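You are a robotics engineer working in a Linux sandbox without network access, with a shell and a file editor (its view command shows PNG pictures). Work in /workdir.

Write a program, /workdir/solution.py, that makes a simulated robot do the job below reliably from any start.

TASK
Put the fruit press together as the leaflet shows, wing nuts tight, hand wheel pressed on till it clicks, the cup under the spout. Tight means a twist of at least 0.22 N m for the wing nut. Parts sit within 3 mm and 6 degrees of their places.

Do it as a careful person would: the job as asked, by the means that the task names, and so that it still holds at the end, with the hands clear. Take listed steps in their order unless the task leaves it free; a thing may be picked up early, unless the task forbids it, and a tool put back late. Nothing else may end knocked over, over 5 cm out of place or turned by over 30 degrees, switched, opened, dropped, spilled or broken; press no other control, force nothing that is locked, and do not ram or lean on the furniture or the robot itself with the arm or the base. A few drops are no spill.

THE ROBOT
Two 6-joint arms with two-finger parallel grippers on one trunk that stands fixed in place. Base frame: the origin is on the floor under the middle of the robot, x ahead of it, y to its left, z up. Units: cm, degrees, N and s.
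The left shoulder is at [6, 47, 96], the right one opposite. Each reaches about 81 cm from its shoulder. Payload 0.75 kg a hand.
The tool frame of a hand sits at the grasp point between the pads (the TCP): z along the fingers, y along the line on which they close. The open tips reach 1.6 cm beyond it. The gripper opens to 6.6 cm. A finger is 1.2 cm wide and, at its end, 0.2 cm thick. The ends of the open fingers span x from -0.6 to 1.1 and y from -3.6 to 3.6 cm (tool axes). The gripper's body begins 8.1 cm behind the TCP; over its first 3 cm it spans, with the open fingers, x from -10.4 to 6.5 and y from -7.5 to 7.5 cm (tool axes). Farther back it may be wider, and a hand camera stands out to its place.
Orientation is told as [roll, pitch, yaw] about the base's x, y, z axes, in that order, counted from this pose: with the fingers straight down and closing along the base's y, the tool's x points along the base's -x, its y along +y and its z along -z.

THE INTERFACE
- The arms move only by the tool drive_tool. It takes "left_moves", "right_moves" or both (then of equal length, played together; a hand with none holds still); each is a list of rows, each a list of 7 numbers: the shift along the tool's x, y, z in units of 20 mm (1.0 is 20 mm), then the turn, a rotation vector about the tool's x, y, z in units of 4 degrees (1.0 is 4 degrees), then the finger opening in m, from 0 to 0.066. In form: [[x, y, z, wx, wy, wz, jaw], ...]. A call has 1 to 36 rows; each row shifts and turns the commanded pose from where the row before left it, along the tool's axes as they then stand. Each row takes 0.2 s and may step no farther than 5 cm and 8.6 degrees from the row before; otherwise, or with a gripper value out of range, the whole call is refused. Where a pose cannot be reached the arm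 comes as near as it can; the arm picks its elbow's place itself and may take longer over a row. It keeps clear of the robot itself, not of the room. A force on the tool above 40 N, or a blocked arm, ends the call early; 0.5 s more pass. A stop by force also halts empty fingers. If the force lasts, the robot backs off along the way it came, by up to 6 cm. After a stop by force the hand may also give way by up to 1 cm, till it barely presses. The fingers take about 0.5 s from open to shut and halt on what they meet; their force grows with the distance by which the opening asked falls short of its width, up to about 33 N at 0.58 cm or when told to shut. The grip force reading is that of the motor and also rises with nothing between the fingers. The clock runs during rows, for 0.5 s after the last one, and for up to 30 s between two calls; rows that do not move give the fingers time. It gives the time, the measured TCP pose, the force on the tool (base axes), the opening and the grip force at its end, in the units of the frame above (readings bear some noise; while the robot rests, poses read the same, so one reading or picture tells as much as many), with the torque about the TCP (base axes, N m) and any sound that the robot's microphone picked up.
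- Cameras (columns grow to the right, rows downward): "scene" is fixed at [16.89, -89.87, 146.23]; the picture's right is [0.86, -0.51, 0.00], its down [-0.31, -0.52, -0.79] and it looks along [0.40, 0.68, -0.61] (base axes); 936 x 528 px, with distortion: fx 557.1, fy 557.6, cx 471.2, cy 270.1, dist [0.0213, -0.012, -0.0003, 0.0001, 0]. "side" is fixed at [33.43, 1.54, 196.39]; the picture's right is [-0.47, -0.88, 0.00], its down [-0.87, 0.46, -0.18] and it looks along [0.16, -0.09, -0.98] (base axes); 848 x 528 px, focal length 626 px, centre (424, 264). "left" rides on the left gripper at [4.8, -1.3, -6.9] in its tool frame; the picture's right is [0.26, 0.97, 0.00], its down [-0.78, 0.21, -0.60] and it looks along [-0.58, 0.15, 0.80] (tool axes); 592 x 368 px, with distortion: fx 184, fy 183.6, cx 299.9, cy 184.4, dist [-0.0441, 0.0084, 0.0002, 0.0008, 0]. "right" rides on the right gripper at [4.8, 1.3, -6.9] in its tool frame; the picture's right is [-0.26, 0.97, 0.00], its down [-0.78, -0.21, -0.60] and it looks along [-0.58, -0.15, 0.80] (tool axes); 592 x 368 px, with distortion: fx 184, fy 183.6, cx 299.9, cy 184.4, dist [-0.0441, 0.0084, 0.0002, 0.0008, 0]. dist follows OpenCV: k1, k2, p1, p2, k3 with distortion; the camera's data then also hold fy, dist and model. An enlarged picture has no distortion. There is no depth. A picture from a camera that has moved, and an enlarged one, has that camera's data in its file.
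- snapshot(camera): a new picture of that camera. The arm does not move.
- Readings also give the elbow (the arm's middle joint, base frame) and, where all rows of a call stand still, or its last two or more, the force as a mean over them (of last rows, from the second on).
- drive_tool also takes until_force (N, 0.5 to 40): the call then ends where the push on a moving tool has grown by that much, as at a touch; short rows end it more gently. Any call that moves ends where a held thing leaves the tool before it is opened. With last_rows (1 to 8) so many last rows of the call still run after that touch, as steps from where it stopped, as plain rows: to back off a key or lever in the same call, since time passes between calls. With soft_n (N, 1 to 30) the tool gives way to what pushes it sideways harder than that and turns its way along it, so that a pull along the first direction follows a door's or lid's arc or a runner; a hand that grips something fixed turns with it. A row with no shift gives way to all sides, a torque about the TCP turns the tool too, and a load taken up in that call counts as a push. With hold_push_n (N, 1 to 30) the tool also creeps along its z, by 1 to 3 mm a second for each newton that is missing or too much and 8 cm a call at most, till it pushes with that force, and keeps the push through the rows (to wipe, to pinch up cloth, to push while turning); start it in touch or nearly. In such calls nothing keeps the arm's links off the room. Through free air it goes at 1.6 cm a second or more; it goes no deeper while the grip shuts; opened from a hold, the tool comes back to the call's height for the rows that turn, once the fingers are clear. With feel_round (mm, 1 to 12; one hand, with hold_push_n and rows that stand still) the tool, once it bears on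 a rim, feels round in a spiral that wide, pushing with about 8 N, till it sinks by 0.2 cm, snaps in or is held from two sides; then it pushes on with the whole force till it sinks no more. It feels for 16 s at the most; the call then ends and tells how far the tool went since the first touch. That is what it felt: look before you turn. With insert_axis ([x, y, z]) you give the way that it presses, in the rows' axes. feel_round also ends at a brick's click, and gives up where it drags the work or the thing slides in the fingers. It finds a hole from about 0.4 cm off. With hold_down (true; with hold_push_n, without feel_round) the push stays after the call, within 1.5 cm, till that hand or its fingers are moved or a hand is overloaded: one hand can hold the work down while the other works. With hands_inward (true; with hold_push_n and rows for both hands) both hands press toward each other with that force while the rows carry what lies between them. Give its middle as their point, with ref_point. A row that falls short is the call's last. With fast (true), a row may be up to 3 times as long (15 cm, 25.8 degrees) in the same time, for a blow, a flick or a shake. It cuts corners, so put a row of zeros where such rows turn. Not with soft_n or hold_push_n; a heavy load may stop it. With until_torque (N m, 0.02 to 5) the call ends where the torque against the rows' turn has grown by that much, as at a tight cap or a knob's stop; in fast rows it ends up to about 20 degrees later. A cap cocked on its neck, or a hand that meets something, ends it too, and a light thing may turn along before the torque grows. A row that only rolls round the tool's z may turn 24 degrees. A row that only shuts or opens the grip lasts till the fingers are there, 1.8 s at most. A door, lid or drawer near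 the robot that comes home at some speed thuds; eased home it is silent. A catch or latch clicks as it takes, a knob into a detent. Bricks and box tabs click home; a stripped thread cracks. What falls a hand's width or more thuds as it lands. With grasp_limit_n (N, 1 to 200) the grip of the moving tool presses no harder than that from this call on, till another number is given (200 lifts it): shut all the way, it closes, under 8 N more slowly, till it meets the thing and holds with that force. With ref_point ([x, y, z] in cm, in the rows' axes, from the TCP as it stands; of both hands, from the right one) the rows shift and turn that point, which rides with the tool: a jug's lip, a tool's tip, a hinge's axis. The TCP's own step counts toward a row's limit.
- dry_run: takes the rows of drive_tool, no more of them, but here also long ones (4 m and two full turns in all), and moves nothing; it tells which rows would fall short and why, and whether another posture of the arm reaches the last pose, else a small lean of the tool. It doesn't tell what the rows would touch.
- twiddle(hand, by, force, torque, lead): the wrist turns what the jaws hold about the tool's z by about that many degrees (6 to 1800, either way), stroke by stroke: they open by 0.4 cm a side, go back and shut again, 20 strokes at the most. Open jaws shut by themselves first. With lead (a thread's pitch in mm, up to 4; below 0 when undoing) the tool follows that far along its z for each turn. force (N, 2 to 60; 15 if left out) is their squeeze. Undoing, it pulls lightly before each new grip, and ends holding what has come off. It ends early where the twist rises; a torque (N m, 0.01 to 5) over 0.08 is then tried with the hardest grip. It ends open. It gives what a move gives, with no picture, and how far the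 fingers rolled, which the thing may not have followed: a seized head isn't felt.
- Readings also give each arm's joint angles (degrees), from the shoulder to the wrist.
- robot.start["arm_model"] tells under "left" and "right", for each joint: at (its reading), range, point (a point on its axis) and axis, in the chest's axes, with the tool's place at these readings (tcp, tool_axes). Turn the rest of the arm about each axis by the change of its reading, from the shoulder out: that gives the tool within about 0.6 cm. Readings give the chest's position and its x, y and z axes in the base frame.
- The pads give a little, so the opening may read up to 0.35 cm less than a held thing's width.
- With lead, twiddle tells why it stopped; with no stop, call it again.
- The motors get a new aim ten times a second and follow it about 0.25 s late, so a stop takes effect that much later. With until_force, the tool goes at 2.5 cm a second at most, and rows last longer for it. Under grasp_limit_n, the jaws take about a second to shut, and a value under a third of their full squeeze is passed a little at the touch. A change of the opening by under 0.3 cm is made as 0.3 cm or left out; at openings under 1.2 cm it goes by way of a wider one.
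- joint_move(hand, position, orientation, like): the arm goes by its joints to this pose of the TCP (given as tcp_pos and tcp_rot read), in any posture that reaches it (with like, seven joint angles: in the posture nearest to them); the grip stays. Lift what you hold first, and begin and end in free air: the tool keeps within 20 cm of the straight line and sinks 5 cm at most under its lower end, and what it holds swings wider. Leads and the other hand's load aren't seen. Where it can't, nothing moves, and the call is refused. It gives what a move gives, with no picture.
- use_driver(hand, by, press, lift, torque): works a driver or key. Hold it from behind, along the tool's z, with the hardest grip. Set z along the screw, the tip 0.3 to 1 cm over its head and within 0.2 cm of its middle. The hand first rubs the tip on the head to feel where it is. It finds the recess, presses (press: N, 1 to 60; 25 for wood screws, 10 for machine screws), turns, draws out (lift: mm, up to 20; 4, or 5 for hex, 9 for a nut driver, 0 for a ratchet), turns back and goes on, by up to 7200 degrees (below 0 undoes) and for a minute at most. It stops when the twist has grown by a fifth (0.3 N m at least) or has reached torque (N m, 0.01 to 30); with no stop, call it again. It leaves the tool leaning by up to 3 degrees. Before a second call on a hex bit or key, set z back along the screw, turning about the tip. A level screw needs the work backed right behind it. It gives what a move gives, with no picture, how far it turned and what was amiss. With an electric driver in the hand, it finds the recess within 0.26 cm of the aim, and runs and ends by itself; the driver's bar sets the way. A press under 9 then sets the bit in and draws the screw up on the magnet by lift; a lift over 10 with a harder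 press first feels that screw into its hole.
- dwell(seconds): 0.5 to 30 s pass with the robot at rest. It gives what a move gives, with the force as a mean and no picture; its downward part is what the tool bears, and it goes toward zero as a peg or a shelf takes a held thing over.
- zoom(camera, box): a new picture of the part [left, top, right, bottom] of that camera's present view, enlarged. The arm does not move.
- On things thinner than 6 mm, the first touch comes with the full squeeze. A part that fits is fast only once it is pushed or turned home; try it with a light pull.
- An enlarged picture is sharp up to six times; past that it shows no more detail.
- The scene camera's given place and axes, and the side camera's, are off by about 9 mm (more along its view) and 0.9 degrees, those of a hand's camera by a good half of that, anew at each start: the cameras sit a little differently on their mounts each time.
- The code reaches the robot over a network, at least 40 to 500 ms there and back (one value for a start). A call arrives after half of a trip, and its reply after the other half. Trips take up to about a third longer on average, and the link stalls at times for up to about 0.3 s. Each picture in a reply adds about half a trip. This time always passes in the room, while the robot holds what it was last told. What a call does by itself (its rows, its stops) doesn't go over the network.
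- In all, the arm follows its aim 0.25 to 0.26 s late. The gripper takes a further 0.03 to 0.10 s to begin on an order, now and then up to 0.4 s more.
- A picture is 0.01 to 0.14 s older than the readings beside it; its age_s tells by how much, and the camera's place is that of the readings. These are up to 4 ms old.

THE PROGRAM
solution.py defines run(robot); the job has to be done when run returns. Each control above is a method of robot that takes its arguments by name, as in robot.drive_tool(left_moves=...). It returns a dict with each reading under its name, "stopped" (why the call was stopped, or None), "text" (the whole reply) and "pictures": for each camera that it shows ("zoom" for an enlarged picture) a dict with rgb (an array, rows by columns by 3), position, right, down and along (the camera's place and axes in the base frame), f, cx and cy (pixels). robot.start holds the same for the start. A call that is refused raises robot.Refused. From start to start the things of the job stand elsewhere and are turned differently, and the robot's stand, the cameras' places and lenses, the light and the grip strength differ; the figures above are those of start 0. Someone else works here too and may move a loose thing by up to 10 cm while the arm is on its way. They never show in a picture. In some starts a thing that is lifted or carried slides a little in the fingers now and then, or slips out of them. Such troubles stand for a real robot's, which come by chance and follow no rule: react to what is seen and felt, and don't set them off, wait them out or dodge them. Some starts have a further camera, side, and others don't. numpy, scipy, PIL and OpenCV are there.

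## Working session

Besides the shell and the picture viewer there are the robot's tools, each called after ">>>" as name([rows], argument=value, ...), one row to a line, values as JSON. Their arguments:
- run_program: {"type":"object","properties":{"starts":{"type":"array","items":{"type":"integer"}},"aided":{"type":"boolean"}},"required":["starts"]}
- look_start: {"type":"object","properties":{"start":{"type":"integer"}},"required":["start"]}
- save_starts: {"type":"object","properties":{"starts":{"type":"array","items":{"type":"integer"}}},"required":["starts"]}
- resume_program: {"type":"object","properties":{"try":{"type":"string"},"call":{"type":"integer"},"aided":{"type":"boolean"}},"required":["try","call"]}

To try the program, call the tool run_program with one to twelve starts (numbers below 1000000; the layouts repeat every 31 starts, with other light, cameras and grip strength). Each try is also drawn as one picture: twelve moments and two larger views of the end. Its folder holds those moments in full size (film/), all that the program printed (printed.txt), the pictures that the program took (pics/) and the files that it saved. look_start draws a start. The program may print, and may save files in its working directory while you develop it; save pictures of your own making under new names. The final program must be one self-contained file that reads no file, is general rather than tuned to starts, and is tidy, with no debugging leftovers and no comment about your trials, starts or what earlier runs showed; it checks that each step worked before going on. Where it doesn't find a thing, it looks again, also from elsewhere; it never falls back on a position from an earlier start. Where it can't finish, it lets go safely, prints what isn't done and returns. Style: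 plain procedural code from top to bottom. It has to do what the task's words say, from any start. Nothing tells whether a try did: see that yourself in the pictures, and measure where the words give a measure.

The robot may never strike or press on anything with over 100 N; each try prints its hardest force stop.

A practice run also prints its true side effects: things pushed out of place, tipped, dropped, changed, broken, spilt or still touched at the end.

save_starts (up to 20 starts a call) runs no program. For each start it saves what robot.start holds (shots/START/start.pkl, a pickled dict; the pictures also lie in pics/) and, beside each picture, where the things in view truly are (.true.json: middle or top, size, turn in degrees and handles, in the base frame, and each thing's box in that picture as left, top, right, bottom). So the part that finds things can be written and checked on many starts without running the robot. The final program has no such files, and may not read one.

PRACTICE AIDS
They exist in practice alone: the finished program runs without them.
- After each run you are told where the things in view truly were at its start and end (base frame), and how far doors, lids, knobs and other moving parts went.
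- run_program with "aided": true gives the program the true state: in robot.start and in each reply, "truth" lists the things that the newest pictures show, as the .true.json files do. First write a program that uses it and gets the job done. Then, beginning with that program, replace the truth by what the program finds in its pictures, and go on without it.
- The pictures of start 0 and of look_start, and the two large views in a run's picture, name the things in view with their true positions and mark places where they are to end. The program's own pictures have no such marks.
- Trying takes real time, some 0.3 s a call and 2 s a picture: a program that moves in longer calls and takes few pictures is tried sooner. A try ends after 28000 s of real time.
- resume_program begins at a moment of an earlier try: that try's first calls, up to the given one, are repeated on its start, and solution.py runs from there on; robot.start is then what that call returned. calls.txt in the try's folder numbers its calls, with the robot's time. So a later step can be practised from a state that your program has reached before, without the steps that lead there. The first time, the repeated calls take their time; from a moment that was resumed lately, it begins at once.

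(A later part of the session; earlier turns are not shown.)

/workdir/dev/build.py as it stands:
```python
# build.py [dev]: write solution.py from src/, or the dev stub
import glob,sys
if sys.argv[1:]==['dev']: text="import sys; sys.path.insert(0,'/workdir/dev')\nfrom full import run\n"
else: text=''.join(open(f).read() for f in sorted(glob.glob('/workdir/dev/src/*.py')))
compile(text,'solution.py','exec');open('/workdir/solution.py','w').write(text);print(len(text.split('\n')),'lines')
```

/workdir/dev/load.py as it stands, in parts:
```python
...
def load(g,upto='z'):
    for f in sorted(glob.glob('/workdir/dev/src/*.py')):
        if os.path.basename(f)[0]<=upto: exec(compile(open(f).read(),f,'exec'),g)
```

>>> run_program(starts=[1000,1001,1002,1003,1004,1005,1006,1007,1008,1009])

```text
start 1000: the program ran to its end; ended at 2404 s after 1398 calls; force stops 2, the hardest at 54 N; side effects: none; picture: runs/058_start1000/film.png
truly, at the start (base frame, cm): oak stave middle [47.1, 31.7, 79.3], turned -91.0 degrees; oak stave middle [47.1, 26.5, 79.3], turned -91.0 degrees; oak stave middle [47.0, 21.3, 79.3], turned -91.0 degrees; oak stave middle [46.9, 16.1, 79.3], turned -91.0 degrees; oak stave middle [46.9, 10.9, 79.3], turned -91.0 degrees; oak stave middle [40.7, -28.8, 79.3], turned -63.0 degrees; oak stave middle [43.0, -33.4, 79.3], turned -63.0 degrees; oak stave middle [45.4, -38.1, 79.3], turned -63.0 degrees; oak stave middle [47.8, -42.7, 79.3], turned -63.0 degrees; oak stave middle [50.1, -47.4, 79.3], turned -63.0 degrees; post sleeve middle [38.5, -4.0, 77.0], turned 82.0 degrees; post sleeve middle [33.9, -47.2, 77.0], turned 101.0 degrees; strainer disc middle [36.4, 29.2, 75.5], turned -80.0 degrees; basket hoop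 middle [70.7, -40.5, 74.7], turned -169.0 degrees; press yoke middle [65.0, 18.5, 79.3], turned 74.0 degrees; enamel juice cup middle [43.2, 41.2, 75.9], turned -13.0 degrees
truly, at the end (base frame, cm): oak stave middle [51.7, -5.5, 84.1], turned -144.0 degrees; oak stave middle [51.7, -14.5, 84.1], turned -36.0 degrees; oak stave middle [49.6, -11.8, 84.1], turned -73.0 degrees; oak stave middle [49.7, -8.3, 84.1], turned -108.0 degrees; oak stave middle [55.0, -15.6, 84.1], turned 180.0 degrees; oak stave middle [60.4, -11.7, 84.1], turned -108.0 degrees; oak stave middle [58.3, -14.6, 84.1], turned -144.0 degrees; oak stave middle [55.0, -4.4, 84.1], turned 178.0 degrees; oak stave middle [60.3, -8.3, 84.1], turned -72.0 degrees; oak stave middle [58.3, -5.5, 84.1], turned -36.0 degrees; post sleeve middle [55.1, -19.8, 88.8], turned 46.0 degrees; post sleeve middle [55.1, -0.2, 88.8], turned 151.0 degrees; strainer disc middle [55.2, -10.0, 81.1], turned -131.0 degrees; basket hoop middle [55.1, -10.0, 88.2], turned 172.0 degrees; press yoke middle [55.0, -10.0, 94.9], turned 90.0 degrees; enamel juice cup middle [42.9, -10.0, 76.2], turned -40.0 degrees

start 1001: the program ran to its end; ended at 2161 s after 1224 calls; force stops 2, the hardest at 51 N; side effects: none; picture: runs/058_start1001/film.png
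truly, at the start (base frame, cm): oak stave middle [43.6, 32.1, 79.3], turned -87.0 degrees; oak stave middle [43.9, 26.9, 79.3], turned -87.0 degrees; oak stave middle [44.2, 21.7, 79.3], turned -87.0 degrees; oak stave middle [44.5, 16.6, 79.3], turned -87.0 degrees; oak stave middle [44.8, 11.4, 79.3], turned -87.0 degrees; oak stave middle [45.8, -20.0, 79.3], turned -90.0 degrees; oak stave middle [45.8, -25.2, 79.3], turned -90.0 degrees; oak stave middle [45.8, -30.4, 79.3], turned -90.0 degrees; oak stave middle [45.8, -35.6, 79.3], turned -90.0 degrees; oak stave middle [45.8, -40.8, 79.3], turned -90.0 degrees; post sleeve middle [36.2, 27.3, 77.0], turned -120.0 degrees; post sleeve middle [47.7, -51.1, 77.0], turned -117.0 degrees; strainer disc middle [40.3, 50.6, 75.5], turned -71.0 degrees; basket hoop middle [65.5, -21.5, 74.7], turned -91.0 degrees; press yoke middle [64.3, 13.3, 79.3], turned -83.0 degrees; enamel juice cup middle [46.2, -9.3, 75.9], turned -10.0 degrees
truly, at the end (base frame, cm): oak stave middle [58.3, -4.5, 84.1], turned -146.0 degrees; oak stave middle [60.3, -1.7, 84.1], turned -108.0 degrees; oak stave middle [55.0, 5.6, 84.1], turned 1.0 degrees; oak stave middle [51.7, -4.5, 84.1], turned -36.0 degrees; oak stave middle [58.3, 4.5, 84.1], turned -36.0 degrees; oak stave middle [51.7, 4.5, 84.1], turned 34.0 degrees; oak stave middle [49.7, -1.7, 84.1], turned -72.0 degrees; oak stave middle [55.0, -5.6, 84.1], turned 180.0 degrees; oak stave middle [60.3, 1.7, 84.1], turned -72.0 degrees; post sleeve middle [55.0, 9.8, 88.8], turned -109.0 degrees; post sleeve middle [55.0, -9.9, 88.8], turned -35.0 degrees; strainer disc middle [55.2, -0.1, 81.1], turned -90.0 degrees; basket hoop middle [55.0, 0.0, 88.2], turned -74.0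 degrees; press yoke middle [55.1, 0.0, 94.9], turned -90.0 degrees; enamel juice cup middle [42.7, 0.0, 76.2], turned -68.0 degrees; wing nut middle [55.0, 9.8, 94.3], turned 32.0 degrees

start 1002: the program ran to its end; ended at 2747 s after 1409 calls; force stops 0; side effects: none; picture: runs/058_start1002/film.png
truly, at the start (base frame, cm): oak stave middle [53.3, 47.2, 79.3], turned -98.0 degrees; oak stave middle [52.5, 42.0, 79.3], turned -98.0 degrees; oak stave middle [51.8, 36.9, 79.3], turned -98.0 degrees; oak stave middle [51.1, 31.7, 79.3], turned -98.0 degrees; oak stave middle [50.4, 26.6, 79.3], turned -98.0 degrees; oak stave middle [51.6, -15.0, 79.3], turned -92.0 degrees; oak stave middle [51.5, -20.2, 79.3], turned -92.0 degrees; oak stave middle [51.3, -25.4, 79.3], turned -92.0 degrees; oak stave middle [51.1, -30.6, 79.3], turned -92.0 degrees; oak stave middle [51.0, -35.8, 79.3], turned -92.0 degrees; post sleeve middle [69.6, 23.3, 77.0], turned -103.0 degrees; post sleeve middle [67.4, 5.6, 77.0], turned -92.0 degrees; strainer disc middle [38.5, 37.5, 75.5], turned 163.0 degrees; basket hoop middle [73.6, -29.5, 74.7], turned 92.0 degrees; press yoke middle [68.2, 42.2, 79.3], turned 93.0 degrees; enamel juice cup middle [34.1, 5.5, 75.9], turned -50.0 degrees
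truly, at the end (base frame, cm): oak stave middle [60.4, 6.7, 84.1], turned -71.0 degrees; oak stave middle [58.3, 9.6, 84.1], turned 144.0 degrees; oak stave middle [58.3, 0.4, 84.1], turned -146.0 degrees; oak stave middle [60.3, 3.3, 84.1], turned -108.0 degrees; oak stave middle [55.0, 10.6, 84.1], turned 0.0 degrees; oak stave middle [51.7, 0.4, 84.1], turned -36.0 degrees; oak stave middle [55.0, -0.6, 84.1], turned 179.0 degrees; post sleeve middle [55.1, 14.8, 88.8], turned -112.0 degrees; post sleeve middle [55.0, -4.8, 88.8], turned -138.0 degrees; strainer disc middle [55.2, 4.9, 81.1], turned 165.0 degrees; basket hoop middle [55.1, 5.0, 88.2], turned 126.0 degrees; press yoke middle [55.1, 5.0, 94.9], turned 90.0 degrees; enamel juice cup middle [42.8, 5.1, 76.2], turned -93.0 degrees; wing nut middle [55.0, 14.8, 94.3], turned 32.0 degrees; wing nut middle [55.0, -4.8, 94.3], turned 116.0 degrees; hand wheel middle [55.1, 5.0, 100.3], turned -2.0 degrees
trying again: the fingers did not get round the sleeve
trying again: the yoke is not where it was
trying again: the cup sits askew

start 1003: the program ran to its end; ended at 2332 s after 1211 calls; force stops 0; side effects: none; picture: runs/058_start1003/film.png
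truly, at the start (base frame, cm): oak stave middle [40.4, 40.1, 79.3], turned -92.0 degrees; oak stave middle [40.3, 34.9, 79.3], turned -92.0 degrees; oak stave middle [40.1, 29.7, 79.3], turned -92.0 degrees; oak stave middle [40.0, 24.5, 79.3], turned -92.0 degrees; oak stave middle [39.8, 19.3, 79.3], turned -92.0 degrees; oak stave middle [33.6, -18.5, 79.3], turned -88.0 degrees; oak stave middle [33.8, -23.7, 79.3], turned -88.0 degrees; oak stave middle [34.0, -28.9, 79.3], turned -88.0 degrees; oak stave middle [34.1, -34.1, 79.3], turned -88.0 degrees; oak stave middle [34.3, -39.3, 79.3], turned -88.0 degrees; post sleeve middle [51.1, 46.5, 77.0], turned -143.0 degrees; post sleeve middle [51.4, -9.2, 77.0], turned 30.0 degrees; strainer disc middle [32.4, 50.5, 75.5], turned -163.0 degrees; basket hoop middle [49.1, -24.8, 74.7], turned 15.0 degrees; press yoke middle [55.0, 31.0, 79.3], turned 70.0 degrees; enamel juice cup middle [36.5, 8.8, 75.9], turned -168.0 degrees
truly, at the end (base frame, cm): oak stave middle [45.0, -5.6, 84.1], turned 178.0 degrees; oak stave middle [45.0, 5.6, 84.1], turned 0.0 degrees; oak stave middle [48.2, 4.5, 84.1], turned -36.0 degrees; oak stave middle [50.3, 1.7, 84.1], turned 109.0 degrees; oak stave middle [50.3, -1.7, 84.1], turned -109.0 degrees; oak stave middle [48.3, -4.5, 84.1], turned -144.0 degrees; oak stave middle [41.7, 4.5, 84.1], turned -144.0 degrees; oak stave middle [41.7, -4.5, 84.1], turned -36.0 degrees; oak stave middle [39.7, 1.7, 84.1], turned -108.0 degrees; oak stave middle [39.7, -1.7, 84.1], turned -72.0 degrees; post sleeve middle [45.0, 9.7, 88.8], turned 175.0 degrees; post sleeve middle [45.0, -9.9, 88.8], turned -29.0 degrees; strainer disc middle [45.2, -0.2, 81.1], turned 177.0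 degrees; basket hoop middle [45.0, -0.1, 88.2], turned -41.0 degrees; press yoke middle [45.1, 0.0, 94.9], turned 90.0 degrees; enamel juice cup middle [32.9, 0.0, 76.2], turned -130.0 degrees

start 1004: the program ran to its end; ended at 2834 s after 1517 calls; force stops 0; side effects: none; picture: runs/058_start1004/film.png
truly, at the start (base frame, cm): oak stave middle [39.9, 22.2, 79.3], turned -80.0 degrees; oak stave middle [40.8, 17.1, 79.3], turned -80.0 degrees; oak stave middle [41.7, 12.0, 79.3], turned -80.0 degrees; oak stave middle [42.6, 6.8, 79.3], turned -80.0 degrees; oak stave middle [43.5, 1.7, 79.3], turned -80.0 degrees; oak stave middle [55.0, -29.2, 79.3], turned -104.0 degrees; oak stave middle [53.8, -34.2, 79.3], turned -104.0 degrees; oak stave middle [52.5, -39.3, 79.3], turned -104.0 degrees; oak stave middle [51.2, -44.3, 79.3], turned -104.0 degrees; oak stave middle [49.9, -49.3, 79.3], turned -104.0 degrees; post sleeve middle [67.3, -9.7, 77.0], turned 135.0 degrees; post sleeve middle [47.2, -19.0, 77.0], turned 97.0 degrees; strainer disc middle [43.4, 45.6, 75.5], turned 18.0 degrees; basket hoop middle [73.6, -47.1, 74.7], turned -129.0 degrees; press yoke middle [62.9, 16.7, 79.3], turned 81.0 degrees; enamel juice cup middle [39.3, -25.6, 75.9], turned 74.0 degrees
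truly, at the end (base frame, cm): oak stave middle [49.7, -11.7, 84.1], turned -75.0 degrees; oak stave middle [49.7, -8.3, 84.1], turned -108.0 degrees; oak stave middle [51.7, -14.6, 84.1], turned 144.0 degrees; oak stave middle [58.3, -5.5, 84.1], turned -36.0 degrees; oak stave middle [60.3, -11.7, 84.1], turned -108.0 degrees; oak stave middle [58.3, -14.5, 84.1], turned -144.0 degrees; oak stave middle [55.0, -15.6, 84.1], turned 179.0 degrees; oak stave middle [60.3, -8.3, 84.1], turned -72.0 degrees; oak stave middle [55.0, -4.4, 84.1], turned 0.0 degrees; oak stave middle [51.7, -5.5, 84.1], turned -144.0 degrees; post sleeve middle [55.0, -0.1, 88.8], turned 158.0 degrees; post sleeve middle [55.0, -19.8, 88.8], turned 81.0 degrees; strainer disc middle [55.2, -9.9, 81.1], turned -65.0 degrees; basket hoop middle [55.0, -10.1, 88.2], turned -101.0 degrees; press yoke middle [55.0, -9.9, 94.9], turned 90.0 degrees; enamel juice cup middle [42.7, -10.0, 76.2], turned -130.0 degrees
trying again: the stave did not go in
trying again: the stave did not go in

start 1005: the program ran to its end; ended at 2427 s after 1271 calls; force stops 0; side effects: none; picture: runs/058_start1005/film.png
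truly, at the start (base frame, cm): oak stave middle [50.5, 38.6, 79.3], turned -89.0 degrees; oak stave middle [50.6, 33.4, 79.3], turned -89.0 degrees; oak stave middle [50.7, 28.2, 79.3], turned -89.0 degrees; oak stave middle [50.8, 23.0, 79.3], turned -89.0 degrees; oak stave middle [50.9, 17.8, 79.3], turned -89.0 degrees; oak stave middle [50.5, -23.7, 79.3], turned -99.0 degrees; oak stave middle [49.7, -28.9, 79.3], turned -99.0 degrees; oak stave middle [49.0, -34.0, 79.3], turned -99.0 degrees; oak stave middle [48.2, -39.2, 79.3], turned -99.0 degrees; oak stave middle [47.4, -44.3, 79.3], turned -99.0 degrees; post sleeve middle [43.6, 19.7, 77.0], turned 179.0 degrees; post sleeve middle [67.1, -6.5, 77.0], turned -78.0 degrees; strainer disc middle [43.3, 50.2, 75.5], turned -15.0 degrees; basket hoop middle [65.9, -30.0, 74.7], turned 9.0 degrees; press yoke middle [64.6, 30.3, 79.3], turned -99.0 degrees; enamel juice cup middle [65.8, 8.0, 75.9], turned -140.0 degrees
truly, at the end (base frame, cm): oak stave middle [60.3, -1.8, 84.1], turned -108.0 degrees; oak stave middle [51.7, -4.5, 84.1], turned -37.0 degrees; oak stave middle [49.6, -1.7, 84.1], turned -72.0 degrees; oak stave middle [58.3, -4.5, 84.1], turned -144.0 degrees; oak stave middle [55.0, 5.6, 84.1], turned 0.0 degrees; oak stave middle [49.7, 1.7, 84.1], turned -109.0 degrees; oak stave middle [51.7, 4.5, 84.1], turned -144.0 degrees; oak stave middle [60.4, 1.7, 84.1], turned -72.0 degrees; oak stave middle [58.3, 4.5, 84.1], turned -34.0 degrees; oak stave middle [55.0, -5.6, 84.1], turned 180.0 degrees; post sleeve middle [55.0, 9.8, 88.8], turned -132.0 degrees; post sleeve middle [55.0, -9.8, 88.8], turned -108.0 degrees; strainer disc middle [55.1, -0.2, 81.1], turned -32.0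 degrees; basket hoop middle [55.0, -0.1, 88.2], turned -28.0 degrees; press yoke middle [55.1, 0.0, 94.9], turned -90.0 degrees; enamel juice cup middle [42.8, 0.0, 76.2], turned -105.0 degrees
trying again: the nut has shifted
trying again: the nut has shifted

start 1006: the program ran to its end; ended at 2298 s after 1295 calls; force stops 0; side effects: none; picture: runs/058_start1006/film.png
truly, at the start (base frame, cm): oak stave middle [48.4, 32.6, 79.3], turned -105.0 degrees; oak stave middle [47.0, 27.5, 79.3], turned -105.0 degrees; oak stave middle [45.6, 22.5, 79.3], turned -105.0 degrees; oak stave middle [44.3, 17.5, 79.3], turned -105.0 degrees; oak stave middle [42.9, 12.5, 79.3], turned -105.0 degrees; oak stave middle [44.8, -32.5, 79.3], turned -84.0 degrees; oak stave middle [45.3, -37.7, 79.3], turned -84.0 degrees; oak stave middle [45.9, -42.9, 79.3], turned -84.0 degrees; oak stave middle [46.4, -48.1, 79.3], turned -84.0 degrees; oak stave middle [46.9, -53.2, 79.3], turned -84.0 degrees; post sleeve middle [40.2, -25.9, 77.0], turned 157.0 degrees; post sleeve middle [38.6, -18.8, 77.0], turned -41.0 degrees; strainer disc middle [31.2, 30.5, 75.5], turned 130.0 degrees; basket hoop middle [67.1, -38.8, 74.7], turned -21.0 degrees; press yoke middle [61.6, 15.0, 79.3], turned 82.0 degrees; enamel juice cup middle [37.8, 3.9, 75.9], turned -120.0 degrees
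truly, at the end (base frame, cm): oak stave middle [46.7, -14.6, 84.1], turned -36.0 degrees; oak stave middle [44.7, -8.3, 84.1], turned -108.0 degrees; oak stave middle [44.7, -11.7, 84.1], turned -73.0 degrees; oak stave middle [46.7, -5.5, 84.1], turned -144.0 degrees; oak stave middle [50.0, -4.4, 84.1], turned 180.0 degrees; oak stave middle [55.3, -8.2, 84.1], turned 108.0 degrees; oak stave middle [55.3, -11.7, 84.1], turned -109.0 degrees; oak stave middle [53.3, -14.5, 84.1], turned 35.0 degrees; oak stave middle [50.0, -15.6, 84.1], turned 0.0 degrees; post sleeve middle [50.0, -19.9, 88.8], turned -176.0 degrees; post sleeve middle [50.0, -0.2, 88.8], turned -5.0 degrees; strainer disc middle [50.1, -10.2, 81.1], turned 175.0 degrees; basket hoop middle [50.1, -10.1, 88.2], turned -1.0 degrees; press yoke middle [50.0, -10.1, 94.9], turned 90.0 degrees; enamel juice cup middle [37.8, -10.0, 76.2], turned -174.0 degrees; wing nut middle [50.0, -19.8, 94.3], turned 117.0 degrees
trying again: the stave has shifted

start 1007: the program ran to its end; ended at 2444 s after 1308 calls; force stops 0; side effects: none; picture: runs/058_start1007/film.png
truly, at the start (base frame, cm): oak stave middle [45.6, 32.9, 79.3], turned -92.0 degrees; oak stave middle [45.5, 27.7, 79.3], turned -92.0 degrees; oak stave middle [45.4, 22.5, 79.3], turned -92.0 degrees; oak stave middle [45.2, 17.3, 79.3], turned -92.0 degrees; oak stave middle [45.1, 12.1, 79.3], turned -92.0 degrees; oak stave middle [39.0, -18.2, 79.3], turned -70.0 degrees; oak stave middle [40.8, -23.1, 79.3], turned -70.0 degrees; oak stave middle [42.6, -28.0, 79.3], turned -70.0 degrees; oak stave middle [44.4, -32.9, 79.3], turned -70.0 degrees; oak stave middle [46.2, -37.7, 79.3], turned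 -70.0 degrees; post sleeve middle [37.0, 18.2, 77.0], turned -1.0 degrees; post sleeve middle [30.7, -38.0, 77.0], turned 110.0 degrees; strainer disc middle [45.5, 48.0, 75.5], turned 176.0 degrees; basket hoop middle [72.7, -33.0, 74.7], turned -23.0 degrees; press yoke middle [60.0, 22.3, 79.3], turned -66.0 degrees; enamel juice cup middle [35.1, 7.2, 75.9], turned 71.0 degrees
truly, at the end (base frame, cm): oak stave middle [50.0, 0.6, 84.1], turned 0.0 degrees; oak stave middle [46.7, -0.5, 84.1], turned -144.0 degrees; oak stave middle [46.7, -9.6, 84.1], turned -36.0 degrees; oak stave middle [44.6, -6.7, 84.1], turned -72.0 degrees; oak stave middle [44.7, -3.3, 84.1], turned -108.0 degrees; oak stave middle [53.3, -0.4, 84.1], turned -36.0 degrees; oak stave middle [55.3, -3.2, 84.1], turned 108.0 degrees; oak stave middle [53.3, -9.5, 84.1], turned -144.0 degrees; oak stave middle [50.0, -10.6, 84.1], turned 0.0 degrees; post sleeve middle [50.0, 4.8, 88.8], turned -35.0 degrees; post sleeve middle [50.0, -14.9, 88.8], turned 33.0 degrees; strainer disc middle [50.0, -5.2, 81.1], turned 137.0 degrees; basket hoop middle [50.0, -5.0, 88.2], turned -26.0 degrees; press yoke middle [50.1, -5.0, 94.9], turned -90.0 degrees; enamel juice cup middle [37.8, -5.0, 76.2], turned 41.0 degrees; wing nut middle [50.0, -14.8, 94.3], turned 137.0 degrees

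start 1008: the program ran to its end; ended at 2517 s after 1204 calls; force stops 0; side effects: none; picture: runs/058_start1008/film.png
truly, at the start (base frame, cm): oak stave middle [47.6, 34.3, 79.3], turned -93.0 degrees; oak stave middle [47.3, 29.1, 79.3], turned -93.0 degrees; oak stave middle [47.0, 23.9, 79.3], turned -93.0 degrees; oak stave middle [46.7, 18.7, 79.3], turned -93.0 degrees; oak stave middle [46.4, 13.5, 79.3], turned -93.0 degrees; oak stave middle [38.5, -13.8, 79.3], turned -75.0 degrees; oak stave middle [39.9, -18.8, 79.3], turned -75.0 degrees; oak stave middle [41.3, -23.8, 79.3], turned -75.0 degrees; oak stave middle [42.7, -28.8, 79.3], turned -75.0 degrees; oak stave middle [44.0, -33.8, 79.3], turned -75.0 degrees; post sleeve middle [30.5, 14.0, 77.0], turned 2.0 degrees; post sleeve middle [37.7, 4.9, 77.0], turned -51.0 degrees; strainer disc middle [39.0, 48.3, 75.5], turned 95.0 degrees; basket hoop middle [71.1, -33.1, 74.7], turned 135.0 degrees; press yoke middle [58.1, 21.0, 79.3], turned -89.0 degrees; enamel juice cup middle [37.6, 22.9, 75.9], turned -4.0 degrees
truly, at the end (base frame, cm): oak stave middle [46.7, -9.5, 84.1], turned -37.0 degrees; oak stave middle [46.7, -0.5, 84.1], turned -144.0 degrees; oak stave middle [44.7, -6.7, 84.1], turned -72.0 degrees; oak stave middle [44.7, -3.3, 84.1], turned -108.0 degrees; oak stave middle [50.0, -10.6, 84.1], turned -180.0 degrees; oak stave middle [50.0, 0.6, 84.1], turned 0.0 degrees; oak stave middle [55.4, -6.7, 84.1], turned 72.0 degrees; oak stave middle [53.2, -9.5, 84.1], turned -144.0 degrees; oak stave middle [53.3, -0.4, 84.1], turned -36.0 degrees; post sleeve middle [50.0, -14.8, 88.8], turned -35.0 degrees; post sleeve middle [50.0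, 4.8, 88.8], turned -60.0 degrees; strainer disc middle [50.1, -5.1, 81.1], turned 86.0 degrees; basket hoop middle [50.0, -5.0, 88.2], turned 153.0 degrees; press yoke middle [50.1, -5.1, 94.9], turned -90.0 degrees; enamel juice cup middle [37.8, -5.0, 76.2], turned 162.0 degrees; wing nut middle [50.0, 4.8, 94.3], turned 63.0 degrees
trying again: the nut has shifted

start 1009: the program ran to its end; ended at 2956 s after 1352 calls; force stops 0; side effects: none; picture: runs/058_start1009/film.png
truly, at the start (base frame, cm): oak stave middle [58.5, 48.7, 79.3], turned -80.0 degrees; oak stave middle [59.3, 43.6, 79.3], turned -80.0 degrees; oak stave middle [60.2, 38.5, 79.3], turned -80.0 degrees; oak stave middle [61.0, 33.3, 79.3], turned -80.0 degrees; oak stave middle [61.9, 28.2, 79.3], turned -80.0 degrees; oak stave middle [55.9, -18.6, 79.3], turned -89.0 degrees; oak stave middle [56.0, -23.8, 79.3], turned -89.0 degrees; oak stave middle [56.1, -29.0, 79.3], turned -89.0 degrees; oak stave middle [56.2, -34.2, 79.3], turned -89.0 degrees; oak stave middle [56.3, -39.4, 79.3], turned -89.0 degrees; post sleeve middle [52.6, 15.1, 77.0], turned -49.0 degrees; post sleeve middle [50.9, -2.2, 77.0], turned -150.0 degrees; strainer disc middle [47.2, 44.5, 75.5], turned 168.0 degrees; basket hoop middle [69.5, -36.8, 74.7], turned 175.0 degrees; press yoke middle [72.8, 30.4, 79.3], turned -92.0 degrees; enamel juice cup middle [43.9, 19.5, 75.9], turned -113.0 degrees
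truly, at the end (base frame, cm): oak stave middle [65.3, 6.8, 84.1], turned -72.0 degrees; oak stave middle [65.4, 3.3, 84.1], turned -108.0 degrees; oak stave middle [63.3, 9.5, 84.1], turned -36.0 degrees; oak stave middle [60.0, 10.6, 84.1], turned 0.0 degrees; oak stave middle [63.3, 0.5, 84.1], turned -146.0 degrees; oak stave middle [54.7, 3.3, 84.1], turned -72.0 degrees; oak stave middle [54.7, 6.7, 84.1], turned -108.0 degrees; oak stave middle [56.8, 0.5, 84.1], turned -36.0 degrees; oak stave middle [56.7, 9.5, 84.1], turned -144.0 degrees; oak stave middle [60.0, -0.6, 84.1], turned -179.0 degrees; post sleeve middle [60.0, 14.8, 88.8], turned -12.0 degrees; post sleeve middle [60.0, -4.8, 88.8], turned 178.0 degrees; strainer disc middle [60.2, 4.9, 81.1], turned -179.0 degrees; basket hoop middle [60.1, 4.9, 88.2], turned -109.0 degrees; press yoke middle [60.0, 5.0, 94.9], turned -90.0 degrees; enamel juice cup middle [47.7, 5.0, 76.2], turned 93.0 degrees
```

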